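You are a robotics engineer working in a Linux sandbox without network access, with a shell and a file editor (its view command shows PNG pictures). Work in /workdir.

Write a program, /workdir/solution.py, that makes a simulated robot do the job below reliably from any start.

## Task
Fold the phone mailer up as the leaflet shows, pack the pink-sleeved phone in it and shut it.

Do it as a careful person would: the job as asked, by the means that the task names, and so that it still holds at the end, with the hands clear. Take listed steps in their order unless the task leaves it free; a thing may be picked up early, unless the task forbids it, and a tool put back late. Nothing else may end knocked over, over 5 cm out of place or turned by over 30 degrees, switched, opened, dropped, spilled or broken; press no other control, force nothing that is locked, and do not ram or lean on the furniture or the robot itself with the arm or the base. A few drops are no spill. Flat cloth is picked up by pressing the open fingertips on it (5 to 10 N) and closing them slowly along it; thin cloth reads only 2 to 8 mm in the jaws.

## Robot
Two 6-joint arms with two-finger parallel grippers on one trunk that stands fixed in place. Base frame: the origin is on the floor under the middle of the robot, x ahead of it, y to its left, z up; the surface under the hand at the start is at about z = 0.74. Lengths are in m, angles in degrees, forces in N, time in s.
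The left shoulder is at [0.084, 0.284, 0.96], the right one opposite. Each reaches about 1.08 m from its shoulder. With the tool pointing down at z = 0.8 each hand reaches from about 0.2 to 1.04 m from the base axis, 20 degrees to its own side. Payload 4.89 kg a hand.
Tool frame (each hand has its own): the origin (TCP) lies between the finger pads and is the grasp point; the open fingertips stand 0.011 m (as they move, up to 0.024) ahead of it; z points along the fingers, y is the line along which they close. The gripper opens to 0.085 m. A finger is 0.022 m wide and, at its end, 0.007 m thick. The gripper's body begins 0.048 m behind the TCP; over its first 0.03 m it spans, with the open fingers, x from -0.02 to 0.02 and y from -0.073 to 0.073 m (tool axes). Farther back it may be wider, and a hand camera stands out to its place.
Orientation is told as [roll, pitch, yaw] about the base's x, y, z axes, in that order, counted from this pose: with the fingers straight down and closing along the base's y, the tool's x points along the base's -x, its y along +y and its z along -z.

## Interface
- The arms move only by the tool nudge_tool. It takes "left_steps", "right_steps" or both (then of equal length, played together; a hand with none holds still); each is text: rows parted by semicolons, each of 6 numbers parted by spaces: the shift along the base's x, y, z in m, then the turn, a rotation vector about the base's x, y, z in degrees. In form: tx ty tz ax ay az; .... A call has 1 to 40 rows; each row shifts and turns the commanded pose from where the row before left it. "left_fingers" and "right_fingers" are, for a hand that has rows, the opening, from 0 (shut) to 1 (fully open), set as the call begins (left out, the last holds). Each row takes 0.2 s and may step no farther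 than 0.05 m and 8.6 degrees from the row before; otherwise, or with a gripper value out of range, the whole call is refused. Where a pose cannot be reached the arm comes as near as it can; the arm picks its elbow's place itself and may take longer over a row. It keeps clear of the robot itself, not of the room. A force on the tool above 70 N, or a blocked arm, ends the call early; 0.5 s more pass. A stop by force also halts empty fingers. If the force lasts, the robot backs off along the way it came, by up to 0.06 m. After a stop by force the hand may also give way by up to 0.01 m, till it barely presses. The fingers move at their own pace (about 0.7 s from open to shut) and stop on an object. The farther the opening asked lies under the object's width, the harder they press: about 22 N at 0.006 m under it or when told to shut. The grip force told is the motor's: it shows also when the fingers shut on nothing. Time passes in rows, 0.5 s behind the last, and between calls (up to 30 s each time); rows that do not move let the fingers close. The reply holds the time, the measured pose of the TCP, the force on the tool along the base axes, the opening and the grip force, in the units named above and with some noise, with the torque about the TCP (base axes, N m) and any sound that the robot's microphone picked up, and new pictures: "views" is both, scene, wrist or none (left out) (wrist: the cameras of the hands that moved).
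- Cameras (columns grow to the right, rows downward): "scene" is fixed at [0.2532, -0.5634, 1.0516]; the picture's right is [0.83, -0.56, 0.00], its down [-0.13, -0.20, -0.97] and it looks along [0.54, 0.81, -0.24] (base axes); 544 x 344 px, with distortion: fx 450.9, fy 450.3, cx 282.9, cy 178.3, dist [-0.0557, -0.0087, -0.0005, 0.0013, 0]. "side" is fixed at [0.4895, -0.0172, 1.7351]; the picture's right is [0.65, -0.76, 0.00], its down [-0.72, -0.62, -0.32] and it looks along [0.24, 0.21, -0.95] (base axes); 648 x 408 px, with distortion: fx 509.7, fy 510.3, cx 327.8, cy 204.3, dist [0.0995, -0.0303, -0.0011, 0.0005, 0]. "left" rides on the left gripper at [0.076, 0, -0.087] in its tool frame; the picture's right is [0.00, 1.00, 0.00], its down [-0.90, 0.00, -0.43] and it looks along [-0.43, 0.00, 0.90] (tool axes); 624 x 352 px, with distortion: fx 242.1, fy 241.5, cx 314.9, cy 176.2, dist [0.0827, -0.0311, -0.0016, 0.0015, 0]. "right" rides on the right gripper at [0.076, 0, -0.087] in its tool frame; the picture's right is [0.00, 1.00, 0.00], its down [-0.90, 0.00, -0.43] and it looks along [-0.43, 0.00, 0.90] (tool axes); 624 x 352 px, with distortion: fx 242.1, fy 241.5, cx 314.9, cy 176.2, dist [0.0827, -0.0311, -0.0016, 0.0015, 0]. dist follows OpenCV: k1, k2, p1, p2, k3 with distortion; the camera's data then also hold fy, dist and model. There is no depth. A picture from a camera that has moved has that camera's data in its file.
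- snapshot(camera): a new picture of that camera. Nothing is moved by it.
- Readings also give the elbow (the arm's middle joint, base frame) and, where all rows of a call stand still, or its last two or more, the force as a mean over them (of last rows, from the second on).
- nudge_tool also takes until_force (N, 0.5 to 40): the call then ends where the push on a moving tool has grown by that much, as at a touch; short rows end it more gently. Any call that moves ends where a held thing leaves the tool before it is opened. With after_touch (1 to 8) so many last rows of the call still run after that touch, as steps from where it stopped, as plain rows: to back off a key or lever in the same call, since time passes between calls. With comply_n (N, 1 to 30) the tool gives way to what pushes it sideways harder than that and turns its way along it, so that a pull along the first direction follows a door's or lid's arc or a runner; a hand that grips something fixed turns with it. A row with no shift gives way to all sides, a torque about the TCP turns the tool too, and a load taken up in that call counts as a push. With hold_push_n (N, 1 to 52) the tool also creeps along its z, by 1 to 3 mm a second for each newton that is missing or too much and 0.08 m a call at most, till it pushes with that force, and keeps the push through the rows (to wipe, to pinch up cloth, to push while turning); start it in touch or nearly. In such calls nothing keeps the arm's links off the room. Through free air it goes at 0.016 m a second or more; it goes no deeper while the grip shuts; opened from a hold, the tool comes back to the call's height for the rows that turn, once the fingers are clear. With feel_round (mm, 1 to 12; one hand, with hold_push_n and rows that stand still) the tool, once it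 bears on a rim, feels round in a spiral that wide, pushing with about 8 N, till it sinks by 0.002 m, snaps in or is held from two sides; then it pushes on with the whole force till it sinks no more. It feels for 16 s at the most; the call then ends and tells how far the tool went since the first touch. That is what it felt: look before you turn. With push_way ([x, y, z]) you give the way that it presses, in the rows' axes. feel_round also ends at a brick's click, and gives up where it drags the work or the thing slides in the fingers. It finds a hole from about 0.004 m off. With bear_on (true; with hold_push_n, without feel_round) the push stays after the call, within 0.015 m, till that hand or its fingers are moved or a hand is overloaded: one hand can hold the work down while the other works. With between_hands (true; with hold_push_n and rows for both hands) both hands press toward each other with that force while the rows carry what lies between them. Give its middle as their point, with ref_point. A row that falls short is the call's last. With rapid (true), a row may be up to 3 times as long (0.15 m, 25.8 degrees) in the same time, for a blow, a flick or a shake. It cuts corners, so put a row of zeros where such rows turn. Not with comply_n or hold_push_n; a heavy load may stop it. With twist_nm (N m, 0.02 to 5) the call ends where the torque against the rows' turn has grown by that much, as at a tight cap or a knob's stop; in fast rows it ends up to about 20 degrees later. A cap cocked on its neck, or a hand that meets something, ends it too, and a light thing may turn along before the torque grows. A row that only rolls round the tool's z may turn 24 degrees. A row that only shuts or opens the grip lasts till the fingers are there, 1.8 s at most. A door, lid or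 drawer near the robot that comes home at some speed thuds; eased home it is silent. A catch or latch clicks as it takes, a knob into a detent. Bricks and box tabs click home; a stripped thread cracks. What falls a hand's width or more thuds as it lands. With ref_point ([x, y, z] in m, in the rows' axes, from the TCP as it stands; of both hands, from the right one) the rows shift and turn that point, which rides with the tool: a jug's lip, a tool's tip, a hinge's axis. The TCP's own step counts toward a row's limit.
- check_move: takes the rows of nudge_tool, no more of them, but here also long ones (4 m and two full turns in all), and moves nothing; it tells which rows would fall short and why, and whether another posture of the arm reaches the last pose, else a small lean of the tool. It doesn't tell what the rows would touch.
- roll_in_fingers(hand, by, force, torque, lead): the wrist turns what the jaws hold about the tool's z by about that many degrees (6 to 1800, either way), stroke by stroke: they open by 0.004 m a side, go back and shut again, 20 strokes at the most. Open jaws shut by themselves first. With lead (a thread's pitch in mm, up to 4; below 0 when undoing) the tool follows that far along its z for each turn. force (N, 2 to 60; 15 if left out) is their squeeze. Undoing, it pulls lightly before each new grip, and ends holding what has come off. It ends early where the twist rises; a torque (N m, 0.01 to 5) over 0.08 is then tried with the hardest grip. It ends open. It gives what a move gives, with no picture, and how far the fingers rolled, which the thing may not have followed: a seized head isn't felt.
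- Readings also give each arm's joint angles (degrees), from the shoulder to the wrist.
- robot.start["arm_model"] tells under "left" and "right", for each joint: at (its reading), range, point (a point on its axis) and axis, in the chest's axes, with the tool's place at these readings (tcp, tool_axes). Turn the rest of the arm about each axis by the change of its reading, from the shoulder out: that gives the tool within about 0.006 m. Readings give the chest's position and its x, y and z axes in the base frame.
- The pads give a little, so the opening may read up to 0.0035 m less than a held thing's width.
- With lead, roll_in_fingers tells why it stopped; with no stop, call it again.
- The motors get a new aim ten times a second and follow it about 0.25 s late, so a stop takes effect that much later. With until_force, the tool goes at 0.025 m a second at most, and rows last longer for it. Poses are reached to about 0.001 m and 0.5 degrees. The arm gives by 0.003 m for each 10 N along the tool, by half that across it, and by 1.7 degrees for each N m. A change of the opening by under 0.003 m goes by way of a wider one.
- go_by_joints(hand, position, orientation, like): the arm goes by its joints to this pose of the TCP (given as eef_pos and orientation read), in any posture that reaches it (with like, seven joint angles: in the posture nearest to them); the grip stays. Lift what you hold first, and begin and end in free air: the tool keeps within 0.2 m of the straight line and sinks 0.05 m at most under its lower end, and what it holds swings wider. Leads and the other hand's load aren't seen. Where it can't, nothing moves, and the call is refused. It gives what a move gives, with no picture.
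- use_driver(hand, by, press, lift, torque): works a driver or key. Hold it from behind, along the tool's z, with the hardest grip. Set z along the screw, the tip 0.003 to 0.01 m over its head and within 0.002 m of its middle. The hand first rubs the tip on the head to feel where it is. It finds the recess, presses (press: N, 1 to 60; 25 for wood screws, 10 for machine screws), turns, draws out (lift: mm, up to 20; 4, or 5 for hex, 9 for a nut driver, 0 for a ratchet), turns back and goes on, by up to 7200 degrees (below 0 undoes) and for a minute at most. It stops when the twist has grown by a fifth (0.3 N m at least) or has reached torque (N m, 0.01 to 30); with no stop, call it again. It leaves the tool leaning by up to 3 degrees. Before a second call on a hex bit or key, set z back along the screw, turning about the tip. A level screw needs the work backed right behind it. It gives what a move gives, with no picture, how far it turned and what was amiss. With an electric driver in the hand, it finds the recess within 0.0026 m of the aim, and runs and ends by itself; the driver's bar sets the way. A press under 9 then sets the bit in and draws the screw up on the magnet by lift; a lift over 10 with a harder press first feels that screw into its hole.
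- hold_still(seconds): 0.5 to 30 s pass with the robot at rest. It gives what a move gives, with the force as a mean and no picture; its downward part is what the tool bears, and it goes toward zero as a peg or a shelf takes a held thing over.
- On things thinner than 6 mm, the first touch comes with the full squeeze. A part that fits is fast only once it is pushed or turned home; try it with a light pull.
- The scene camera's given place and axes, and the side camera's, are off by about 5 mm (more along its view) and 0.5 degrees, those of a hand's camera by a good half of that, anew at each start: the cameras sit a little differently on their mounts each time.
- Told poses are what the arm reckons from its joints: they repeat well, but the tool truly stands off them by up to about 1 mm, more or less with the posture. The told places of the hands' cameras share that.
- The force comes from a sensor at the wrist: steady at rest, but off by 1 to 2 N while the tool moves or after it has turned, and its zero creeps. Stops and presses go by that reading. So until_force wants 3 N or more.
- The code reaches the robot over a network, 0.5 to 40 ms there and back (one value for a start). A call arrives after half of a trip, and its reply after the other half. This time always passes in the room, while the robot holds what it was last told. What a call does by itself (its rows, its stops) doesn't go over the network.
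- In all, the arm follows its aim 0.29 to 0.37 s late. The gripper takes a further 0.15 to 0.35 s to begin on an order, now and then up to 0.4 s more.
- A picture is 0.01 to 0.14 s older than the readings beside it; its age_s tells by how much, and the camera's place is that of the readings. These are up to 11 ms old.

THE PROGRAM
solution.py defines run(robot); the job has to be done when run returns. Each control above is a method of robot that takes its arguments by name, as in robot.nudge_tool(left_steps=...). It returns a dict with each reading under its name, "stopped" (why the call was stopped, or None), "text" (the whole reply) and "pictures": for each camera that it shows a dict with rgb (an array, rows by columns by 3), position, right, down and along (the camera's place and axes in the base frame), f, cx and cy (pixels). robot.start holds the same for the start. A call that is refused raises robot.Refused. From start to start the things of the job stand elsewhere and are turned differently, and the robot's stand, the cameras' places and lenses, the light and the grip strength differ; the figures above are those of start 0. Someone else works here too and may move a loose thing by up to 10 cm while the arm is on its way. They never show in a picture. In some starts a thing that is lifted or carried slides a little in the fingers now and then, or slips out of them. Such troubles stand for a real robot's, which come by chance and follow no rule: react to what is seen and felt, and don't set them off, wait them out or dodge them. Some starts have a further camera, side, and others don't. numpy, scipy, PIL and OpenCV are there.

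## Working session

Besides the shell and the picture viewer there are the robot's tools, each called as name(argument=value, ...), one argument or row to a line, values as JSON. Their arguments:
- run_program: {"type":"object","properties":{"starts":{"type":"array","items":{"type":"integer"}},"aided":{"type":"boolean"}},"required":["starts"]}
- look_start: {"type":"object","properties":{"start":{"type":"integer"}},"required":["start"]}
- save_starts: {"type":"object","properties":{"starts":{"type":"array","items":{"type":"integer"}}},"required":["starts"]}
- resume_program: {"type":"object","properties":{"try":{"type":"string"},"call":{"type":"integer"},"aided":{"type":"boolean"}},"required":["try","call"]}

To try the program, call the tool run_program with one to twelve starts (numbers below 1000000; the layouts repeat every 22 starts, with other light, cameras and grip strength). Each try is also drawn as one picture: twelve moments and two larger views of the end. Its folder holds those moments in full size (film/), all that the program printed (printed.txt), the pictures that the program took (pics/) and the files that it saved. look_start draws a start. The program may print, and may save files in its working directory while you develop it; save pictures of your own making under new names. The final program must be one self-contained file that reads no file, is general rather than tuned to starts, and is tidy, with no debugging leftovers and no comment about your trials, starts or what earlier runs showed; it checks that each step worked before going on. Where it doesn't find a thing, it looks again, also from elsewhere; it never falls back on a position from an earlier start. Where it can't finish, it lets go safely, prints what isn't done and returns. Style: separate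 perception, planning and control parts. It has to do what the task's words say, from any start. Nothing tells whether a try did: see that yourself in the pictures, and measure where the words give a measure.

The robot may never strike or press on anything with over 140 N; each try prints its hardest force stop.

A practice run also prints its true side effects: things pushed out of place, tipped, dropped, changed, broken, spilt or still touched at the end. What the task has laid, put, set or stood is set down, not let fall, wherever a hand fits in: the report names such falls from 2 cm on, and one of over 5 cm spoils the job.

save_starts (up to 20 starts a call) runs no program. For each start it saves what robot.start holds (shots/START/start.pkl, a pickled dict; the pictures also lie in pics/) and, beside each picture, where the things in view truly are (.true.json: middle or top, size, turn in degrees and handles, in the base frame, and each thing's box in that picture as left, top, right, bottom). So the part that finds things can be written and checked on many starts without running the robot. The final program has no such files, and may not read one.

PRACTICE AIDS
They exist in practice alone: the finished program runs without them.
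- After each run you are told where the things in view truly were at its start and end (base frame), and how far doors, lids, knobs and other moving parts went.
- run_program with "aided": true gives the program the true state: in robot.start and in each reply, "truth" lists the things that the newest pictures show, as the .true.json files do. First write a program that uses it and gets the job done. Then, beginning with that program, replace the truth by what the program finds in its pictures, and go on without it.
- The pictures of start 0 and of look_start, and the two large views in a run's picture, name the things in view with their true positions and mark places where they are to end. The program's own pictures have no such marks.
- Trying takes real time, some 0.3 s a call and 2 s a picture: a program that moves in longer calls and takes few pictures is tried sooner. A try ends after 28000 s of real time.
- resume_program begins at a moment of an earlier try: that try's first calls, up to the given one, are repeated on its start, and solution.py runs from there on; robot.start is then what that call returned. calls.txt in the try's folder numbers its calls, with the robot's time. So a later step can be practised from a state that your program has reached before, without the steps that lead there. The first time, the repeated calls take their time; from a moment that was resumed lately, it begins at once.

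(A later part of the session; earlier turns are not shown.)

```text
truly, at the end (base frame, m): phone mailer middle [0.657, 0.03, 0.741], turned -93.0 degrees; pink-sleeved phone middle [0.654, 0.029, 0.753], turned 176.0 degrees; phone mailer inside top [0.661, 0.029, 0.743], turned -93.0 degrees; phone mailer left front ear middle [0.629, 0.131, 0.767], turned to 89.8 degrees (shut 90.0, open 0.0); phone mailer left wall top middle [0.663, 0.13, 0.795], turned to 88.7 degrees (shut 90.0, open 0.0); phone mailer tuck flap middle [0.601, 0.033, 0.772], turned to 91.4 degrees (shut 90.0, open 0.0); phone mailer front wall middle [0.598, 0.033, 0.768], turned to 89.0 degrees (shut 90.0, open 0.0); phone mailer right front ear middle [0.618, -0.069, 0.767], turned to 89.5 degrees (shut 90.0, open 0.0); phone mailer left lid wing middle [0.661, 0.118, 0.776], turned to 100.9 degrees (shut 90.0, open 0.0); phone mailer right wall top middle [0.652, -0.071, 0.795], turned to 88.8 degrees (shut 90.0, open 0.0); phone mailer left outer wall middle [0.663, 0.133, 0.768], turned to 89.5 degrees (shut 90.0, open 0.0); phone mailer left inner wall middle [0.663, 0.126, 0.769], turned to 90.5 degrees (shut 90.0, open 0.0); phone mailer right lid wing middle [0.651, -0.059, 0.776], turned to 100.5 degrees (shut 90.0, open 0.0); phone mailer right outer wall middle [0.652, -0.074, 0.768], turned to 89.5 degrees (shut 90.0, open 0.0); phone mailer lid middle [0.658, 0.03, 0.795], turned to 88.1 degrees (shut 90.0, open 0.0); phone mailer right inner wall middle [0.652, -0.067, 0.769], turned to 90.4 degrees (shut 90.0, open 0.0)
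truly, parts that move: phone mailer right front ear turns from 90 (shut) to 0 (open) degrees: -0 at the start, -45.7 to 161.5 on the way, 89.5 at the end; phone mailer front wall turns from 90 (shut) to 0 (open) degrees: 0 at the start, -0.1 to 150.9 on the way, 89 at the end; phone mailer right outer wall turns from 90 (shut) to 0 (open) degrees: -0 at the start, -0.1 to 90.8 on the way, 89.5 at the end; phone mailer right wall top turns from 90 (shut) to 0 (open) degrees: 0 at the start, 0 to 98.3 on the way, 88.8 at the end; phone mailer right inner wall turns from 90 (shut) to 0 (open) degrees: 0 at the start, 0 to 102.4 on the way, 90.4 at the end; phone mailer left front ear turns from 90 (shut) to 0 (open) degrees: -0 at the start, -45.7 to 159.5 on the way, 89.8 at the end; phone mailer left inner wall turns from 90 (shut) to 0 (open) degrees: 0 at the start, 0 to 105.2 on the way, 90.5 at the end; phone mailer right back ear turns from 90 (shut) to 0 (open) degrees: 0 at the start, -54.5 to 160.5 on the way, 89.5 at the end
The phone is packed and the mailer is shut.

start 121: the program ran to its end; ended at 990 s after 460 calls; force stops 0; side effects: none; picture: runs/052_start121/film.png
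truly, at the start (base frame, m): phone mailer middle [0.566, -0.563, 0.741], turned -151.0 degrees; pink-sleeved phone middle [0.682, -0.351, 0.75], turned 13.0 degrees; phone mailer inside top [0.568, -0.566, 0.743], turned -151.0 degrees; phone mailer right front ear middle [0.416, -0.549, 0.741], turned to -0.0 degrees (shut 90.0, open 0.0); phone mailer right inner wall middle [0.4, -0.654, 0.741], turned to 0.0 degrees (shut 90.0, open 0.0); phone mailer right wall top middle [0.426, -0.639, 0.741], turned to 0.0 degrees (shut 90.0, open 0.0); phone mailer right outer wall middle [0.452, -0.625, 0.741], turned to -0.0 degrees (shut 90.0, open 0.0); phone mailer right back ear middle [0.496, -0.697, 0.741], turned to 0.0 degrees (shut 90.0, open 0.0); phone mailer front wall middle [0.526, -0.488, 0.741], turned to 0.0 degrees (shut 90.0, open 0.0); phone mailer back wall middle [0.607, -0.638, 0.741], turned to -0.0 degrees (shut 90.0, open 0.0); phone mailer right lid wing middle [0.551, -0.766, 0.741], turned to 0.0 degrees (shut 90.0, open 0.0); phone mailer left front ear middle [0.637, -0.429, 0.741], turned to -0.0 degrees (shut 90.0, open 0.0); phone mailer lid middle [0.648, -0.712, 0.741], turned to -0.0 degrees (shut 90.0, open 0.0); phone mailer left outer wall middle [0.681, -0.501, 0.741], turned to -0.0 degrees (shut 90.0, open 0.0); phone mailer left back ear middle [0.717, -0.577, 0.741], turned to 0.0 degrees (shut 90.0, open 0.0); phone mailer left wall top middle [0.707, -0.486, 0.741], turned to 0.0 degrees (shut 90.0, open 0.0)
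truly, at the end (base frame, m): phone mailer middle [0.67, -0.389, 0.741], turned -88.0 degrees; pink-sleeved phone middle [0.667, -0.386, 0.753], turned 3.0 degrees; phone mailer inside top [0.674, -0.389, 0.743], turned -88.0 degrees; phone mailer front wall middle [0.61, -0.391, 0.768], turned to 88.9 degrees (shut 90.0, open 0.0); phone mailer tuck flap middle [0.613, -0.391, 0.77], turned to 90.1 degrees (shut 90.0, open 0.0); phone mailer lid middle [0.67, -0.389, 0.794], turned to 89.4 degrees (shut 90.0, open 0.0); phone mailer right front ear middle [0.64, -0.49, 0.767], turned to 89.5 degrees (shut 90.0, open 0.0); phone mailer right wall top middle [0.673, -0.489, 0.795], turned to 88.4 degrees (shut 90.0, open 0.0); phone mailer left front ear middle [0.633, -0.29, 0.767], turned to 89.9 degrees (shut 90.0, open 0.0); phone mailer left wall top middle [0.666, -0.289, 0.795], turned to 89.0 degrees (shut 90.0, open 0.0); phone mailer right lid wing middle [0.672, -0.477, 0.775], turned to 101.4 degrees (shut 90.0, open 0.0); phone mailer left lid wing middle [0.665, -0.301, 0.775], turned to 100.5 degrees (shut 90.0, open 0.0); phone mailer right inner wall middle [0.673, -0.485, 0.769], turned to 90.8 degrees (shut 90.0, open 0.0); phone mailer left inner wall middle [0.666, -0.293, 0.769], turned to 90.2 degrees (shut 90.0, open 0.0); phone mailer right outer wall middle [0.673, -0.493, 0.768], turned to 89.5 degrees (shut 90.0, open 0.0); phone mailer left outer wall middle [0.666, -0.286, 0.768], turned to 89.5 degrees (shut 90.0, open 0.0)
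truly, parts that move: phone mailer right front ear turns from 90 (shut) to 0 (open) degrees: -0 at the start, -41 to 161.6 on the way, 89.5 at the end; phone mailer right inner wall turns from 90 (shut) to 0 (open) degrees: 0 at the start, 0 to 109.4 on the way, 90.8 at the end; phone mailer right wall top turns from 90 (shut) to 0 (open) degrees: 0 at the start, -0.8 to 98.9 on the way, 88.4 at the end; phone mailer right outer wall turns from 90 (shut) to 0 (open) degrees: -0 at the start, -0.1 to 90.9 on the way, 89.5 at the end; phone mailer right back ear turns from 90 (shut) to 0 (open) degrees: 0 at the start, -57.7 to 164.9 on the way, 89.5 at the end; phone mailer front wall turns from 90 (shut) to 0 (open) degrees: 0 at the start, 0 to 149.7 on the way, 88.9 at the end; phone mailer back wall turns from 90 (shut) to 0 (open) degrees: -0 at the start, -0 to 154.4 on the way, 91.4 at the end; phone mailer right lid wing turns from 90 (shut) to 0 (open) degrees: 0 at the start, -0.7 to 172 on the way, 101.4 at the end
The phone is packed and the mailer is shut.
```

```bash
cd /workdir && cmp solution.py runs/052_start110/solution.py && echo same; grep -c "practice only" solution.py; ls runs/052_start110 runs/052_start110/film; python3 - <<'EOF'
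import cv2,glob,numpy as np
T=[]
for d in sorted(glob.glob('/workdir/runs/052_*')):
    f=sorted(glob.glob(d+'/pics/*.png'),key=lambda p:int(p.split('/')[-1].split('_')[0]))[-1]
    im=cv2.resize(cv2.imread(f),(468,264)); cv2.putText(im,d[-3:],(5,20),0,0.7,(0,0,255),2); T.append(im)
cv2.imwrite('/workdir/tmp/ends052.png',np.vstack([np.hstack(T[i:i+3]) for i in range(0,12,3)]))
EOF
```

```text
same
0
runs/052_start110:
calls.txt
film
film.png
pics
printed.txt
solution.py

runs/052_start110/film:
00_0s.png
01_25s.png
02_63s.png
03_84s.png
04_124s.png
05_157s.png
06_262s.png
07_327s.png
08_465s.png
09_576s.png
10_753s.png
11_831s.png
```

View /workdir/tmp/ends052.png

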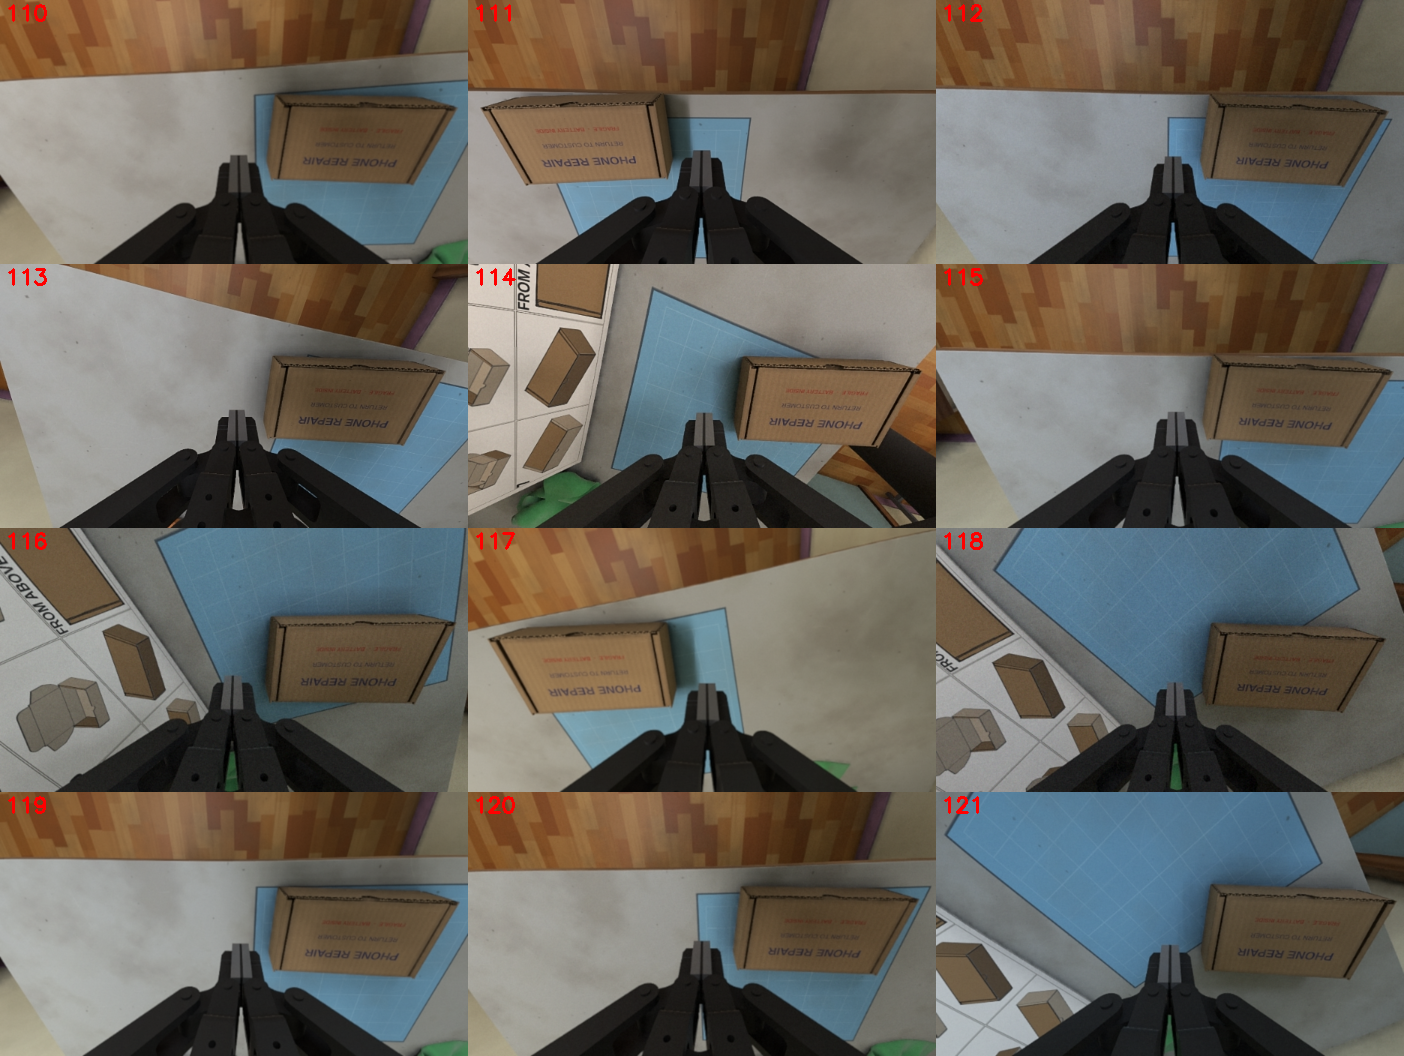

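View /workdir/runs/052_start118/film.png

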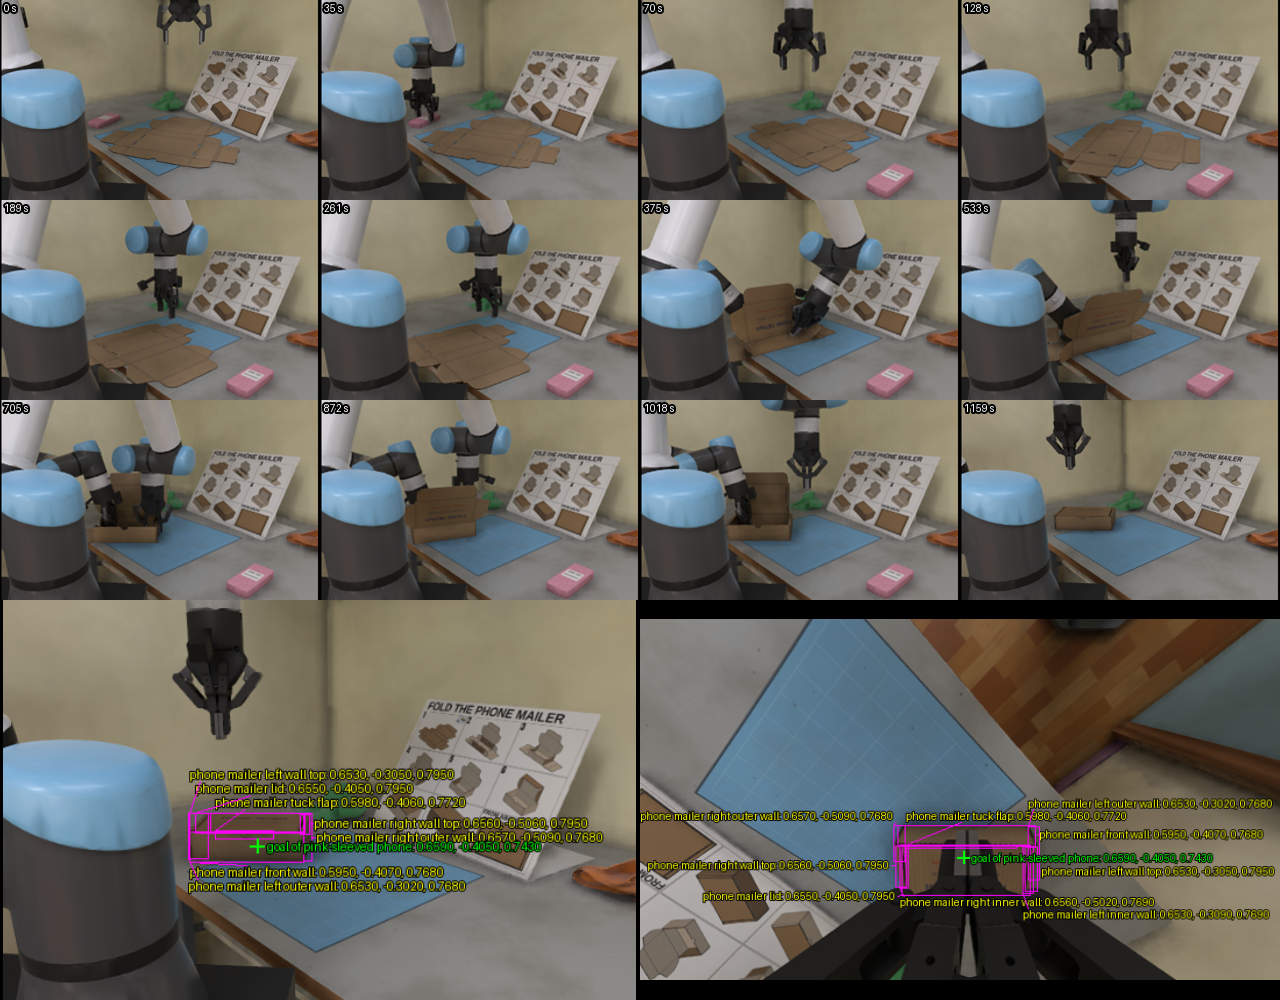

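run_program(
  starts=[122,123,124,125,126,127,128,129,130,131,140,143],
)

```text
start 122: the program ran to its end; ended at 837 s after 400 calls; force stops 0; side effects: none; picture: runs/053_start122/film.png
truly, at the start (base frame, m): phone mailer middle [0.742, 0.014, 0.741], turned -109.0 degrees; pink-sleeved phone middle [0.818, 0.293, 0.75], turned -158.0 degrees; phone mailer inside top [0.746, 0.012, 0.743], turned -109.0 degrees; phone mailer right inner wall middle [0.679, -0.165, 0.741], turned to 0.0 degrees (shut 90.0, open 0.0); phone mailer right wall top middle [0.689, -0.137, 0.741], turned to 0.0 degrees (shut 90.0, open 0.0); phone mailer right outer wall middle [0.699, -0.109, 0.741], turned to -0.0 degrees (shut 90.0, open 0.0); phone mailer right front ear middle [0.621, -0.077, 0.741], turned to -0.0 degrees (shut 90.0, open 0.0); phone mailer right back ear middle [0.78, -0.133, 0.741], turned to 0.0 degrees (shut 90.0, open 0.0); phone mailer right lid wing middle [0.866, -0.148, 0.741], turned to 0.0 degrees (shut 90.0, open 0.0); phone mailer left front ear middle [0.704, 0.16, 0.741], turned to -0.0 degrees (shut 90.0, open 0.0); phone mailer front wall middle [0.661, 0.042, 0.741], turned to 0.0 degrees (shut 90.0, open 0.0); phone mailer left inner wall middle [0.805, 0.192, 0.741], turned to 0.0 degrees (shut 90.0, open 0.0); phone mailer back wall middle [0.823, -0.015, 0.741], turned to -0.0 degrees (shut 90.0, open 0.0); phone mailer left wall top middle [0.795, 0.164, 0.741], turned to 0.0 degrees (shut 90.0, open 0.0); phone mailer left outer wall middle [0.785, 0.136, 0.741], turned to -0.0 degrees (shut 90.0, open 0.0); phone mailer lid middle [0.902, -0.043, 0.741], turned to -0.0 degrees (shut 90.0, open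 0.0)
truly, at the end (base frame, m): phone mailer middle [0.663, -0.063, 0.741], turned -93.0 degrees; pink-sleeved phone middle [0.661, -0.069, 0.753], turned 178.0 degrees; phone mailer inside top [0.667, -0.063, 0.743], turned -93.0 degrees; phone mailer right front ear middle [0.625, -0.162, 0.767], turned to 89.5 degrees (shut 90.0, open 0.0); phone mailer right wall top middle [0.659, -0.163, 0.795], turned to 89.9 degrees (shut 90.0, open 0.0); phone mailer tuck flap middle [0.607, -0.061, 0.771], turned to 90.9 degrees (shut 90.0, open 0.0); phone mailer front wall middle [0.603, -0.061, 0.768], turned to 88.6 degrees (shut 90.0, open 0.0); phone mailer right lid wing middle [0.658, -0.152, 0.775], turned to 100.4 degrees (shut 90.0, open 0.0); phone mailer right outer wall middle [0.658, -0.167, 0.768], turned to 89.5 degrees (shut 90.0, open 0.0); phone mailer right inner wall middle [0.659, -0.159, 0.768], turned to 89.4 degrees (shut 90.0, open 0.0); phone mailer lid middle [0.663, -0.063, 0.794], turned to 88.6 degrees (shut 90.0, open 0.0); phone mailer right back ear middle [0.691, -0.165, 0.766], turned to 89.5 degrees (shut 90.0, open 0.0); phone mailer left front ear middle [0.634, 0.038, 0.767], turned to 89.5 degrees (shut 90.0, open 0.0); phone mailer left wall top middle [0.667, 0.037, 0.795], turned to 85.7 degrees (shut 90.0, open 0.0); phone mailer left lid wing middle [0.665, 0.025, 0.776], turned to 100.9 degrees (shut 90.0, open 0.0); phone mailer left outer wall middle [0.668, 0.04, 0.768], turned to 89.5 degrees (shut 90.0, open 0.0)
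truly, parts that move: phone mailer right inner wall turns from 90 (shut) to 0 (open) degrees: 0 at the start, 0 to 98.9 on the way, 89.4 at the end; phone mailer right wall top turns from 90 (shut) to 0 (open) degrees: 0 at the start, 0 to 98.5 on the way, 89.9 at the end; phone mailer right outer wall turns from 90 (shut) to 0 (open) degrees: -0 at the start, -0 to 90.8 on the way, 89.5 at the end; phone mailer right front ear turns from 90 (shut) to 0 (open) degrees: -0 at the start, -39.4 to 164.2 on the way, 89.5 at the end; phone mailer right back ear turns from 90 (shut) to 0 (open) degrees: 0 at the start, -50.5 to 162 on the way, 89.5 at the end; phone mailer right lid wing turns from 90 (shut) to 0 (open) degrees: 0 at the start, 0 to 172 on the way, 100.4 at the end; phone mailer left front ear turns from 90 (shut) to 0 (open) degrees: -0 at the start, -39.4 to 161.8 on the way, 89.5 at the end; phone mailer front wall turns from 90 (shut) to 0 (open) degrees: 0 at the start, 0 to 149.3 on the way, 88.6 at the end
The phone is packed and the mailer is shut.

start 123: the program ran to its end; ended at 806 s after 390 calls; force stops 0; side effects: none; picture: runs/053_start123/film.png
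truly, at the start (base frame, m): phone mailer middle [0.731, -0.047, 0.741], turned -76.0 degrees; pink-sleeved phone middle [0.792, 0.327, 0.75], turned 166.0 degrees; phone mailer inside top [0.735, -0.046, 0.743], turned -76.0 degrees; phone mailer front wall middle [0.648, -0.068, 0.741], turned to 0.0 degrees (shut 90.0, open 0.0); phone mailer left inner wall middle [0.684, 0.137, 0.741], turned to 0.0 degrees (shut 90.0, open 0.0); phone mailer right front ear middle [0.68, -0.189, 0.741], turned to -0.0 degrees (shut 90.0, open 0.0); phone mailer left wall top middle [0.692, 0.108, 0.741], turned to 0.0 degrees (shut 90.0, open 0.0); phone mailer left front ear middle [0.618, 0.055, 0.741], turned to -0.0 degrees (shut 90.0, open 0.0); phone mailer right outer wall middle [0.763, -0.173, 0.741], turned to -0.0 degrees (shut 90.0, open 0.0); phone mailer left outer wall middle [0.699, 0.079, 0.741], turned to -0.0 degrees (shut 90.0, open 0.0); phone mailer left back ear middle [0.782, 0.096, 0.741], turned to 0.0 degrees (shut 90.0, open 0.0); phone mailer right wall top middle [0.77, -0.202, 0.741], turned to 0.0 degrees (shut 90.0, open 0.0); phone mailer right inner wall middle [0.777, -0.23, 0.741], turned to 0.0 degrees (shut 90.0, open 0.0); phone mailer left lid wing middle [0.869, 0.103, 0.741], turned to 0.0 degrees (shut 90.0, open 0.0); phone mailer back wall middle [0.814, -0.026, 0.741], turned to -0.0 degrees (shut 90.0, open 0.0); phone mailer right back ear middle [0.843, -0.148, 0.741], turned to 0.0 degrees (shut 90.0, open 0.0)
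truly, at the end (base frame, m): phone mailer middle [0.659, -0.081, 0.741], turned -80.0 degrees; pink-sleeved phone middle [0.656, -0.083, 0.753], turned -170.0 degrees; phone mailer inside top [0.663, -0.08, 0.743], turned -80.0 degrees; phone mailer front wall middle [0.6, -0.091, 0.768], turned to 88.9 degrees (shut 90.0, open 0.0); phone mailer tuck flap middle [0.603, -0.09, 0.769], turned to 89.8 degrees (shut 90.0, open 0.0); phone mailer right front ear middle [0.643, -0.185, 0.767], turned to 89.5 degrees (shut 90.0, open 0.0); phone mailer right wall top middle [0.676, -0.179, 0.795], turned to 88.5 degrees (shut 90.0, open 0.0); phone mailer right lid wing middle [0.673, -0.168, 0.774], turned to 101.2 degrees (shut 90.0, open 0.0); phone mailer lid middle [0.659, -0.08, 0.793], turned to 89.7 degrees (shut 90.0, open 0.0); phone mailer right inner wall middle [0.676, -0.175, 0.769], turned to 90.8 degrees (shut 90.0, open 0.0); phone mailer right outer wall middle [0.677, -0.182, 0.768], turned to 89.5 degrees (shut 90.0, open 0.0); phone mailer left front ear middle [0.608, 0.012, 0.767], turned to 89.9 degrees (shut 90.0, open 0.0); phone mailer left wall top middle [0.641, 0.018, 0.795], turned to 87.1 degrees (shut 90.0, open 0.0); phone mailer right back ear middle [0.708, -0.173, 0.766], turned to 89.5 degrees (shut 90.0, open 0.0); phone mailer left outer wall middle [0.64, 0.021, 0.768], turned to 89.5 degrees (shut 90.0, open 0.0); phone mailer left inner wall middle [0.642, 0.014, 0.769], turned to 92.1 degrees (shut 90.0, open 0.0)
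truly, parts that move: phone mailer front wall turns from 90 (shut) to 0 (open) degrees: 0 at the start, 0 to 150 on the way, 88.9 at the end; phone mailer left inner wall turns from 90 (shut) to 0 (open) degrees: 0 at the start, 0 to 109 on the way, 92.1 at the end; phone mailer right front ear turns from 90 (shut) to 0 (open) degrees: -0 at the start, -42.1 to 161.3 on the way, 89.5 at the end; phone mailer left wall top turns from 90 (shut) to 0 (open) degrees: 0 at the start, -0.8 to 98.7 on the way, 87.1 at the end; phone mailer left front ear turns from 90 (shut) to 0 (open) degrees: -0 at the start, -42.1 to 162.5 on the way, 89.9 at the end; phone mailer right outer wall turns from 90 (shut) to 0 (open) degrees: -0 at the start, -0 to 91 on the way, 89.5 at the end; phone mailer left outer wall turns from 90 (shut) to 0 (open) degrees: -0 at the start, -0.1 to 90.8 on the way, 89.5 at the end; phone mailer left back ear turns from 90 (shut) to 0 (open) degrees: 0 at the start, -50.2 to 161.5 on the way, 90.1 at the end
The phone is packed and the mailer is shut.

start 124: the program ran to its end; ended at 817 s after 387 calls; force stops 0; side effects: none; picture: runs/053_start124/film.png
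truly, at the start (base frame, m): phone mailer middle [0.738, 0.037, 0.741], turned -88.0 degrees; pink-sleeved phone middle [0.75, 0.34, 0.75], turned 159.0 degrees; phone mailer inside top [0.742, 0.038, 0.743], turned -88.0 degrees; phone mailer right front ear middle [0.658, -0.091, 0.741], turned to -0.0 degrees (shut 90.0, open 0.0); phone mailer right inner wall middle [0.744, -0.152, 0.741], turned to 0.0 degrees (shut 90.0, open 0.0); phone mailer right wall top middle [0.743, -0.122, 0.741], turned to 0.0 degrees (shut 90.0, open 0.0); phone mailer right outer wall middle [0.742, -0.092, 0.741], turned to -0.0 degrees (shut 90.0, open 0.0); phone mailer front wall middle [0.652, 0.034, 0.741], turned to 0.0 degrees (shut 90.0, open 0.0); phone mailer right back ear middle [0.826, -0.085, 0.741], turned to 0.0 degrees (shut 90.0, open 0.0); phone mailer back wall middle [0.823, 0.041, 0.741], turned to -0.0 degrees (shut 90.0, open 0.0); phone mailer right lid wing middle [0.913, -0.068, 0.741], turned to 0.0 degrees (shut 90.0, open 0.0); phone mailer left inner wall middle [0.731, 0.227, 0.741], turned to 0.0 degrees (shut 90.0, open 0.0); phone mailer left front ear middle [0.649, 0.16, 0.741], turned to -0.0 degrees (shut 90.0, open 0.0); phone mailer left wall top middle [0.732, 0.197, 0.741], turned to 0.0 degrees (shut 90.0, open 0.0); phone mailer lid middle [0.907, 0.044, 0.741], turned to -0.0 degrees (shut 90.0, open 0.0); phone mailer left outer wall middle [0.733, 0.167, 0.741], turned to -0.0 degrees (shut 90.0, open 0.0)
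truly, at the end (base frame, m): phone mailer middle [0.651, 0.015, 0.741], turned -92.0 degrees; pink-sleeved phone middle [0.649, 0.015, 0.753], turned 178.0 degrees; phone mailer inside top [0.655, 0.015, 0.743], turned -92.0 degrees; phone mailer left front ear middle [0.621, 0.116, 0.767], turned to 89.9 degrees (shut 90.0, open 0.0); phone mailer right front ear middle [0.614, -0.084, 0.767], turned to 89.5 degrees (shut 90.0, open 0.0); phone mailer left wall top middle [0.655, 0.115, 0.795], turned to 88.6 degrees (shut 90.0, open 0.0); phone mailer right wall top middle [0.647, -0.085, 0.795], turned to 88.2 degrees (shut 90.0, open 0.0); phone mailer front wall middle [0.592, 0.017, 0.768], turned to 88.3 degrees (shut 90.0, open 0.0); phone mailer tuck flap middle [0.595, 0.017, 0.77], turned to 90.2 degrees (shut 90.0, open 0.0); phone mailer left lid wing middle [0.653, 0.103, 0.775], turned to 100.5 degrees (shut 90.0, open 0.0); phone mailer left outer wall middle [0.655, 0.118, 0.768], turned to 89.5 degrees (shut 90.0, open 0.0); phone mailer left inner wall middle [0.655, 0.111, 0.769], turned to 90.6 degrees (shut 90.0, open 0.0); phone mailer right lid wing middle [0.647, -0.074, 0.775], turned to 100.5 degrees (shut 90.0, open 0.0); phone mailer right outer wall middle [0.647, -0.089, 0.768], turned to 89.5 degrees (shut 90.0, open 0.0); phone mailer right inner wall middle [0.648, -0.082, 0.769], turned to 91.0 degrees (shut 90.0, open 0.0); phone mailer lid middle [0.651, 0.015, 0.794], turned to 89.3 degrees (shut 90.0, open 0.0)
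truly, parts that move: phone mailer right front ear turns from 90 (shut) to 0 (open) degrees: -0 at the start, -34.3 to 161.1 on the way, 89.5 at the end; phone mailer right inner wall turns from 90 (shut) to 0 (open) degrees: 0 at the start, 0 to 107 on the way, 91 at the end; phone mailer right wall top turns from 90 (shut) to 0 (open) degrees: 0 at the start, 0 to 98.8 on the way, 88.2 at the end; phone mailer right outer wall turns from 90 (shut) to 0 (open) degrees: -0 at the start, -0.1 to 91 on the way, 89.5 at the end; phone mailer front wall turns from 90 (shut) to 0 (open) degrees: 0 at the start, -0.1 to 148.1 on the way, 88.3 at the end; phone mailer right back ear turns from 90 (shut) to 0 (open) degrees: 0 at the start, -53.9 to 162.9 on the way, 89.5 at the end; phone mailer back wall turns from 90 (shut) to 0 (open) degrees: -0 at the start, -0 to 153.2 on the way, 91.4 at the end; phone mailer right lid wing turns from 90 (shut) to 0 (open) degrees: 0 at the start, 0 to 172 on the way, 100.5 at the end
The phone is packed and the mailer is shut.

start 125: the program ran to its end; ended at 803 s after 397 calls; force stops 0; side effects: none; picture: runs/053_start125/film.png
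truly, at the start (base frame, m): phone mailer middle [0.722, -0.026, 0.741], turned -77.0 degrees; pink-sleeved phone middle [0.868, 0.244, 0.75], turned -118.0 degrees; phone mailer inside top [0.726, -0.025, 0.743], turned -77.0 degrees; phone mailer right front ear middle [0.669, -0.168, 0.741], turned to -0.0 degrees (shut 90.0, open 0.0); phone mailer front wall middle [0.639, -0.045, 0.741], turned to 0.0 degrees (shut 90.0, open 0.0); phone mailer right wall top middle [0.759, -0.181, 0.741], turned to 0.0 degrees (shut 90.0, open 0.0); phone mailer right outer wall middle [0.752, -0.152, 0.741], turned to -0.0 degrees (shut 90.0, open 0.0); phone mailer right inner wall middle [0.766, -0.21, 0.741], turned to 0.0 degrees (shut 90.0, open 0.0); phone mailer left inner wall middle [0.678, 0.158, 0.741], turned to 0.0 degrees (shut 90.0, open 0.0); phone mailer left wall top middle [0.685, 0.13, 0.741], turned to 0.0 degrees (shut 90.0, open 0.0); phone mailer right back ear middle [0.833, -0.129, 0.741], turned to 0.0 degrees (shut 90.0, open 0.0); phone mailer left front ear middle [0.611, 0.077, 0.741], turned to -0.0 degrees (shut 90.0, open 0.0); phone mailer left back ear middle [0.775, 0.116, 0.741], turned to 0.0 degrees (shut 90.0, open 0.0); phone mailer left outer wall middle [0.692, 0.101, 0.741], turned to -0.0 degrees (shut 90.0, open 0.0); phone mailer back wall middle [0.805, -0.006, 0.741], turned to -0.0 degrees (shut 90.0, open 0.0); phone mailer left lid wing middle [0.863, 0.122, 0.741], turned to 0.0 degrees (shut 90.0, open 0.0)
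truly, at the end (base frame, m): phone mailer middle [0.674, -0.032, 0.741], turned -91.0 degrees; pink-sleeved phone middle [0.672, -0.038, 0.753], turned 178.0 degrees; phone mailer inside top [0.678, -0.032, 0.743], turned -91.0 degrees; phone mailer right front ear middle [0.638, -0.132, 0.767], turned to 89.8 degrees (shut 90.0, open 0.0); phone mailer right wall top middle [0.672, -0.133, 0.795], turned to 88.5 degrees (shut 90.0, open 0.0); phone mailer tuck flap middle [0.617, -0.031, 0.772], turned to 91.3 degrees (shut 90.0, open 0.0); phone mailer right lid wing middle [0.67, -0.121, 0.776], turned to 100.6 degrees (shut 90.0, open 0.0); phone mailer front wall middle [0.614, -0.031, 0.768], turned to 88.8 degrees (shut 90.0, open 0.0); phone mailer right outer wall middle [0.671, -0.136, 0.768], turned to 89.5 degrees (shut 90.0, open 0.0); phone mailer right inner wall middle [0.672, -0.129, 0.769], turned to 90.7 degrees (shut 90.0, open 0.0); phone mailer left front ear middle [0.643, 0.069, 0.767], turned to 89.5 degrees (shut 90.0, open 0.0); phone mailer left wall top middle [0.676, 0.068, 0.795], turned to 87.5 degrees (shut 90.0, open 0.0); phone mailer lid middle [0.674, -0.032, 0.795], turned to 88.2 degrees (shut 90.0, open 0.0); phone mailer left lid wing middle [0.675, 0.056, 0.776], turned to 100.5 degrees (shut 90.0, open 0.0); phone mailer right back ear middle [0.704, -0.133, 0.766], turned to 90.0 degrees (shut 90.0, open 0.0); phone mailer left outer wall middle [0.676, 0.071, 0.768], turned to 89.5 degrees (shut 90.0, open 0.0)
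truly, parts that move: phone mailer right front ear turns from 90 (shut) to 0 (open) degrees: -0 at the start, -46.2 to 161.2 on the way, 89.8 at the end; phone mailer front wall turns from 90 (shut) to 0 (open) degrees: 0 at the start, 0 to 151.1 on the way, 88.8 at the end; phone mailer right wall top turns from 90 (shut) to 0 (open) degrees: 0 at the start, 0 to 98.5 on the way, 88.5 at the end; phone mailer right outer wall turns from 90 (shut) to 0 (open) degrees: -0 at the start, -0.1 to 90.8 on the way, 89.5 at the end; phone mailer right inner wall turns from 90 (shut) to 0 (open) degrees: 0 at the start, 0 to 109.3 on the way, 90.7 at the end; phone mailer left inner wall turns from 90 (shut) to 0 (open) degrees: 0 at the start, 0 to 110.5 on the way, 91.7 at the end; phone mailer left wall top turns from 90 (shut) to 0 (open) degrees: 0 at the start, -0.2 to 98.8 on the way, 87.5 at the end; phone mailer right back ear turns from 90 (shut) to 0 (open) degrees: 0 at the start, -50.1 to 161.9 on the way, 90 at the end
The phone is packed and the mailer is shut.

start 126: the program ran to its end; ended at 850 s after 427 calls; force stops 0; side effects: none; picture: runs/053_start126/film.png
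truly, at the start (base frame, m): phone mailer middle [0.765, -0.033, 0.741], turned -116.0 degrees; pink-sleeved phone middle [0.781, 0.383, 0.75], turned -30.0 degrees; phone mailer inside top [0.768, -0.034, 0.743], turned -116.0 degrees; phone mailer right front ear middle [0.634, -0.108, 0.741], turned to -0.0 degrees (shut 90.0, open 0.0); phone mailer left front ear middle [0.745, 0.117, 0.741], turned to -0.0 degrees (shut 90.0, open 0.0); phone mailer right wall top middle [0.694, -0.176, 0.741], turned to 0.0 degrees (shut 90.0, open 0.0); phone mailer right inner wall middle [0.681, -0.202, 0.741], turned to 0.0 degrees (shut 90.0, open 0.0); phone mailer right outer wall middle [0.707, -0.149, 0.741], turned to -0.0 degrees (shut 90.0, open 0.0); phone mailer front wall middle [0.688, 0.005, 0.741], turned to 0.0 degrees (shut 90.0, open 0.0); phone mailer left inner wall middle [0.848, 0.137, 0.741], turned to 0.0 degrees (shut 90.0, open 0.0); phone mailer left wall top middle [0.835, 0.111, 0.741], turned to 0.0 degrees (shut 90.0, open 0.0); phone mailer right back ear middle [0.785, -0.183, 0.741], turned to 0.0 degrees (shut 90.0, open 0.0); phone mailer left outer wall middle [0.822, 0.084, 0.741], turned to -0.0 degrees (shut 90.0, open 0.0); phone mailer back wall middle [0.842, -0.07, 0.741], turned to -0.0 degrees (shut 90.0, open 0.0); phone mailer right lid wing middle [0.869, -0.208, 0.741], turned to 0.0 degrees (shut 90.0, open 0.0)
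truly, at the end (base frame, m): phone mailer middle [0.68, -0.037, 0.741], turned -92.0 degrees; pink-sleeved phone middle [0.676, -0.033, 0.753], turned -2.0 degrees; phone mailer inside top [0.684, -0.037, 0.743], turned -92.0 degrees; phone mailer right front ear middle [0.643, -0.136, 0.767], turned to 89.9 degrees (shut 90.0, open 0.0); phone mailer right wall top middle [0.677, -0.137, 0.795], turned to 87.9 degrees (shut 90.0, open 0.0); phone mailer right lid wing middle [0.676, -0.125, 0.775], turned to 100.9 degrees (shut 90.0, open 0.0); phone mailer front wall middle [0.621, -0.035, 0.768], turned to 88.6 degrees (shut 90.0, open 0.0); phone mailer tuck flap middle [0.624, -0.035, 0.77], turned to 90.5 degrees (shut 90.0, open 0.0); phone mailer right outer wall middle [0.676, -0.141, 0.768], turned to 89.5 degrees (shut 90.0, open 0.0); phone mailer right inner wall middle [0.677, -0.134, 0.769], turned to 91.3 degrees (shut 90.0, open 0.0); phone mailer left front ear middle [0.65, 0.064, 0.767], turned to 89.5 degrees (shut 90.0, open 0.0); phone mailer left wall top middle [0.684, 0.063, 0.795], turned to 87.9 degrees (shut 90.0, open 0.0); phone mailer lid middle [0.68, -0.037, 0.794], turned to 89.0 degrees (shut 90.0, open 0.0); phone mailer right back ear middle [0.709, -0.138, 0.766], turned to 90.0 degrees (shut 90.0, open 0.0); phone mailer left lid wing middle [0.682, 0.051, 0.775], turned to 100.5 degrees (shut 90.0, open 0.0); phone mailer left outer wall middle [0.684, 0.066, 0.768], turned to 89.5 degrees (shut 90.0, open 0.0)
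truly, parts that move: phone mailer right front ear turns from 90 (shut) to 0 (open) degrees: -0 at the start, -35.9 to 162.6 on the way, 89.9 at the end; phone mailer left front ear turns from 90 (shut) to 0 (open) degrees: -0 at the start, -35.9 to 164.4 on the way, 89.5 at the end; phone mailer right wall top turns from 90 (shut) to 0 (open) degrees: 0 at the start, 0 to 98.7 on the way, 87.9 at the end; phone mailer right inner wall turns from 90 (shut) to 0 (open) degrees: 0 at the start, 0 to 109.5 on the way, 91.3 at the end; phone mailer right outer wall turns from 90 (shut) to 0 (open) degrees: -0 at the start, -0 to 90.7 on the way, 89.5 at the end; phone mailer front wall turns from 90 (shut) to 0 (open) degrees: 0 at the start, -0.3 to 148.5 on the way, 88.6 at the end; phone mailer left inner wall turns from 90 (shut) to 0 (open) degrees: 0 at the start, 0 to 108.5 on the way, 91.4 at the end; phone mailer left wall top turns from 90 (shut) to 0 (open) degrees: 0 at the start, -0.7 to 98.7 on the way, 87.9 at the end
The phone is packed and the mailer is shut.

start 127: the program ran to its end; ended at 781 s after 382 calls; force stops 1, the hardest at 70 N; side effects: none; picture: runs/053_start127/film.png
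truly, at the start (base frame, m): phone mailer middle [0.719, 0.006, 0.741], turned -80.0 degrees; pink-sleeved phone middle [0.782, 0.346, 0.75], turned 81.0 degrees; phone mailer inside top [0.723, 0.007, 0.743], turned -80.0 degrees; phone mailer right front ear middle [0.659, -0.132, 0.741], turned to -0.0 degrees (shut 90.0, open 0.0); phone mailer right inner wall middle [0.753, -0.18, 0.741], turned to 0.0 degrees (shut 90.0, open 0.0); phone mailer right wall top middle [0.747, -0.151, 0.741], turned to 0.0 degrees (shut 90.0, open 0.0); phone mailer left front ear middle [0.614, 0.115, 0.741], turned to -0.0 degrees (shut 90.0, open 0.0); phone mailer right outer wall middle [0.742, -0.122, 0.741], turned to -0.0 degrees (shut 90.0, open 0.0); phone mailer left inner wall middle [0.686, 0.193, 0.741], turned to 0.0 degrees (shut 90.0, open 0.0); phone mailer left wall top middle [0.691, 0.164, 0.741], turned to 0.0 degrees (shut 90.0, open 0.0); phone mailer left outer wall middle [0.696, 0.134, 0.741], turned to -0.0 degrees (shut 90.0, open 0.0); phone mailer right back ear middle [0.824, -0.103, 0.741], turned to 0.0 degrees (shut 90.0, open 0.0); phone mailer front wall middle [0.635, -0.009, 0.741], turned to 0.0 degrees (shut 90.0, open 0.0); phone mailer left back ear middle [0.78, 0.145, 0.741], turned to 0.0 degrees (shut 90.0, open 0.0)
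truly, at the end (base frame, m): phone mailer middle [0.674, 0.005, 0.741], turned -85.0 degrees; pink-sleeved phone middle [0.671, 0.011, 0.753], turned 4.0 degrees; phone mailer inside top [0.678, 0.005, 0.743], turned -85.0 degrees; phone mailer left front ear middle [0.632, 0.102, 0.767], turned to 89.8 degrees (shut 90.0, open 0.0); phone mailer left wall top middle [0.665, 0.105, 0.795], turned to 88.5 degrees (shut 90.0, open 0.0); phone mailer right front ear middle [0.649, -0.098, 0.767], turned to 89.5 degrees (shut 90.0, open 0.0); phone mailer left lid wing middle [0.665, 0.093, 0.775], turned to 100.8 degrees (shut 90.0, open 0.0); phone mailer left outer wall middle [0.665, 0.108, 0.768], turned to 89.5 degrees (shut 90.0, open 0.0); phone mailer left inner wall middle [0.665, 0.101, 0.769], turned to 90.7 degrees (shut 90.0, open 0.0); phone mailer right wall top middle [0.682, -0.095, 0.795], turned to 88.5 degrees (shut 90.0, open 0.0); phone mailer tuck flap middle [0.617, 0.0, 0.771], turned to 90.9 degrees (shut 90.0, open 0.0); phone mailer front wall middle [0.614, 0.0, 0.768], turned to 88.9 degrees (shut 90.0, open 0.0); phone mailer right lid wing middle [0.68, -0.083, 0.775], turned to 101.0 degrees (shut 90.0, open 0.0); phone mailer right outer wall middle [0.683, -0.098, 0.768], turned to 89.5 degrees (shut 90.0, open 0.0); phone mailer right inner wall middle [0.682, -0.091, 0.769], turned to 90.8 degrees (shut 90.0, open 0.0); phone mailer left back ear middle [0.697, 0.107, 0.766], turned to 89.9 degrees (shut 90.0, open 0.0)
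truly, parts that move: phone mailer right front ear turns from 90 (shut) to 0 (open) degrees: -0 at the start, -44.6 to 159.9 on the way, 89.5 at the end; phone mailer right inner wall turns from 90 (shut) to 0 (open) degrees: 0 at the start, 0 to 100.7 on the way, 90.8 at the end; phone mailer right wall top turns from 90 (shut) to 0 (open) degrees: 0 at the start, -0.3 to 98 on the way, 88.5 at the end; phone mailer left front ear turns from 90 (shut) to 0 (open) degrees: -0 at the start, -44.6 to 160.2 on the way, 89.8 at the end; phone mailer right outer wall turns from 90 (shut) to 0 (open) degrees: -0 at the start, -0.1 to 90.9 on the way, 89.5 at the end; phone mailer left inner wall turns from 90 (shut) to 0 (open) degrees: 0 at the start, 0 to 110.3 on the way, 90.7 at the end; phone mailer left wall top turns from 90 (shut) to 0 (open) degrees: 0 at the start, 0 to 98.3 on the way, 88.5 at the end; phone mailer left outer wall turns from 90 (shut) to 0 (open) degrees: -0 at the start, -0.1 to 90.8 on the way, 89.5 at the end
The phone is packed and the mailer is shut.

start 128: the program ran to its end; ended at 864 s after 399 calls; force stops 0; side effects: none; picture: runs/053_start128/film.png
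truly, at the start (base frame, m): phone mailer middle [0.766, 0.121, 0.741], turned -65.0 degrees; pink-sleeved phone middle [0.847, 0.35, 0.75], turned 137.0 degrees; phone mailer inside top [0.77, 0.123, 0.743], turned -65.0 degrees; phone mailer right front ear middle [0.744, -0.029, 0.741], turned to -0.0 degrees (shut 90.0, open 0.0); phone mailer front wall middle [0.689, 0.084, 0.741], turned to 0.0 degrees (shut 90.0, open 0.0); phone mailer right outer wall middle [0.822, 0.004, 0.741], turned to -0.0 degrees (shut 90.0, open 0.0); phone mailer right wall top middle [0.835, -0.023, 0.741], turned to 0.0 degrees (shut 90.0, open 0.0); phone mailer right inner wall middle [0.847, -0.05, 0.741], turned to 0.0 degrees (shut 90.0, open 0.0); phone mailer left front ear middle [0.636, 0.198, 0.741], turned to -0.0 degrees (shut 90.0, open 0.0); phone mailer left inner wall middle [0.685, 0.292, 0.741], turned to 0.0 degrees (shut 90.0, open 0.0); phone mailer left wall top middle [0.697, 0.265, 0.741], turned to 0.0 degrees (shut 90.0, open 0.0); phone mailer left outer wall middle [0.71, 0.238, 0.741], turned to -0.0 degrees (shut 90.0, open 0.0); phone mailer left back ear middle [0.788, 0.271, 0.741], turned to 0.0 degrees (shut 90.0, open 0.0); phone mailer right back ear middle [0.896, 0.044, 0.741], turned to 0.0 degrees (shut 90.0, open 0.0)
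truly, at the end (base frame, m): phone mailer middle [0.671, 0.056, 0.741], turned -91.0 degrees; pink-sleeved phone middle [0.67, 0.062, 0.753], turned 0.0 degrees; phone mailer inside top [0.675, 0.056, 0.743], turned -91.0 degrees; phone mailer left front ear middle [0.639, 0.157, 0.767], turned to 89.7 degrees (shut 90.0, open 0.0); phone mailer left wall top middle [0.673, 0.156, 0.795], turned to 88.2 degrees (shut 90.0, open 0.0); phone mailer tuck flap middle [0.615, 0.057, 0.771], turned to 91.0 degrees (shut 90.0, open 0.0); phone mailer front wall middle [0.612, 0.057, 0.768], turned to 88.9 degrees (shut 90.0, open 0.0); phone mailer left lid wing middle [0.671, 0.145, 0.776], turned to 100.6 degrees (shut 90.0, open 0.0); phone mailer left outer wall middle [0.673, 0.16, 0.768], turned to 89.5 degrees (shut 90.0, open 0.0); phone mailer left inner wall middle [0.673, 0.153, 0.769], turned to 91.1 degrees (shut 90.0, open 0.0); phone mailer lid middle [0.671, 0.056, 0.795], turned to 88.5 degrees (shut 90.0, open 0.0); phone mailer right front ear middle [0.636, -0.044, 0.767], turned to 89.5 degrees (shut 90.0, open 0.0); phone mailer right wall top middle [0.67, -0.044, 0.795], turned to 87.0 degrees (shut 90.0, open 0.0); phone mailer left back ear middle [0.705, 0.156, 0.766], turned to 89.6 degrees (shut 90.0, open 0.0); phone mailer right lid wing middle [0.669, -0.032, 0.776], turned to 100.5 degrees (shut 90.0, open 0.0); phone mailer right outer wall middle [0.67, -0.047, 0.768], turned to 89.5 degrees (shut 90.0, open 0.0)
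truly, parts that move: phone mailer right front ear turns from 90 (shut) to 0 (open) degrees: -0 at the start, -44.7 to 161.9 on the way, 89.5 at the end; phone mailer front wall turns from 90 (shut) to 0 (open) degrees: 0 at the start, 0 to 150.7 on the way, 88.9 at the end; phone mailer right outer wall turns from 90 (shut) to 0 (open) degrees: -0 at the start, -0.1 to 90.9 on the way, 89.5 at the end; phone mailer right wall top turns from 90 (shut) to 0 (open) degrees: 0 at the start, 0 to 99 on the way, 87 at the end; phone mailer right inner wall turns from 90 (shut) to 0 (open) degrees: 0 at the start, 0 to 104.7 on the way, 92.2 at the end; phone mailer left front ear turns from 90 (shut) to 0 (open) degrees: -0 at the start, -44.7 to 159.3 on the way, 89.7 at the end; phone mailer left inner wall turns from 90 (shut) to 0 (open) degrees: 0 at the start, 0 to 110.6 on the way, 91.1 at the end; phone mailer left wall top turns from 90 (shut) to 0 (open) degrees: 0 at the start, -0.4 to 98.4 on the way, 88.2 at the end
The phone is packed and the mailer is shut.

start 129: the program ran to its end; ended at 805 s after 376 calls; force stops 0; side effects: none; picture: runs/053_start129/film.png
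truly, at the start (base frame, m): phone mailer middle [0.716, 0.064, 0.741], turned -65.0 degrees; pink-sleeved phone middle [0.769, 0.411, 0.75], turned 91.0 degrees; phone mailer inside top [0.719, 0.066, 0.743], turned -65.0 degrees; phone mailer right front ear middle [0.692, -0.085, 0.741], turned to -0.0 degrees (shut 90.0, open 0.0); phone mailer front wall middle [0.638, 0.029, 0.741], turned to 0.0 degrees (shut 90.0, open 0.0); phone mailer right outer wall middle [0.77, -0.054, 0.741], turned to -0.0 degrees (shut 90.0, open 0.0); phone mailer left inner wall middle [0.637, 0.236, 0.741], turned to 0.0 degrees (shut 90.0, open 0.0); phone mailer right wall top middle [0.782, -0.081, 0.741], turned to 0.0 degrees (shut 90.0, open 0.0); phone mailer right inner wall middle [0.795, -0.108, 0.741], turned to 0.0 degrees (shut 90.0, open 0.0); phone mailer left wall top middle [0.649, 0.209, 0.741], turned to 0.0 degrees (shut 90.0, open 0.0); phone mailer left front ear middle [0.586, 0.143, 0.741], turned to -0.0 degrees (shut 90.0, open 0.0); phone mailer left outer wall middle [0.661, 0.182, 0.741], turned to -0.0 degrees (shut 90.0, open 0.0); phone mailer right back ear middle [0.845, -0.015, 0.741], turned to 0.0 degrees (shut 90.0, open 0.0); phone mailer left back ear middle [0.74, 0.214, 0.741], turned to 0.0 degrees (shut 90.0, open 0.0); phone mailer back wall middle [0.793, 0.1, 0.741], turned to -0.0 degrees (shut 90.0, open 0.0); phone mailer left lid wing middle [0.825, 0.237, 0.741], turned to 0.0 degrees (shut 90.0, open 0.0)
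truly, at the end (base frame, m): phone mailer middle [0.673, 0.032, 0.741], turned -90.0 degrees; pink-sleeved phone middle [0.673, 0.038, 0.753], turned 1.0 degrees; phone mailer inside top [0.677, 0.032, 0.743], turned -90.0 degrees; phone mailer left front ear middle [0.639, 0.132, 0.767], turned to 89.8 degrees (shut 90.0, open 0.0); phone mailer left wall top middle [0.673, 0.132, 0.795], turned to 87.2 degrees (shut 90.0, open 0.0); phone mailer front wall middle [0.613, 0.032, 0.768], turned to 88.6 degrees (shut 90.0, open 0.0); phone mailer tuck flap middle [0.617, 0.032, 0.771], turned to 90.6 degrees (shut 90.0, open 0.0); phone mailer left lid wing middle [0.671, 0.12, 0.775], turned to 100.8 degrees (shut 90.0, open 0.0); phone mailer left outer wall middle [0.673, 0.135, 0.768], turned to 89.5 degrees (shut 90.0, open 0.0); phone mailer left inner wall middle [0.673, 0.128, 0.769], turned to 92.0 degrees (shut 90.0, open 0.0); phone mailer right front ear middle [0.64, -0.068, 0.767], turned to 89.5 degrees (shut 90.0, open 0.0); phone mailer right wall top middle [0.673, -0.068, 0.795], turned to 88.5 degrees (shut 90.0, open 0.0); phone mailer lid middle [0.673, 0.032, 0.794], turned to 89.0 degrees (shut 90.0, open 0.0); phone mailer right lid wing middle [0.672, -0.057, 0.775], turned to 101.0 degrees (shut 90.0, open 0.0); phone mailer right outer wall middle [0.674, -0.072, 0.768], turned to 89.5 degrees (shut 90.0, open 0.0); phone mailer left back ear middle [0.705, 0.132, 0.766], turned to 90.0 degrees (shut 90.0, open 0.0)
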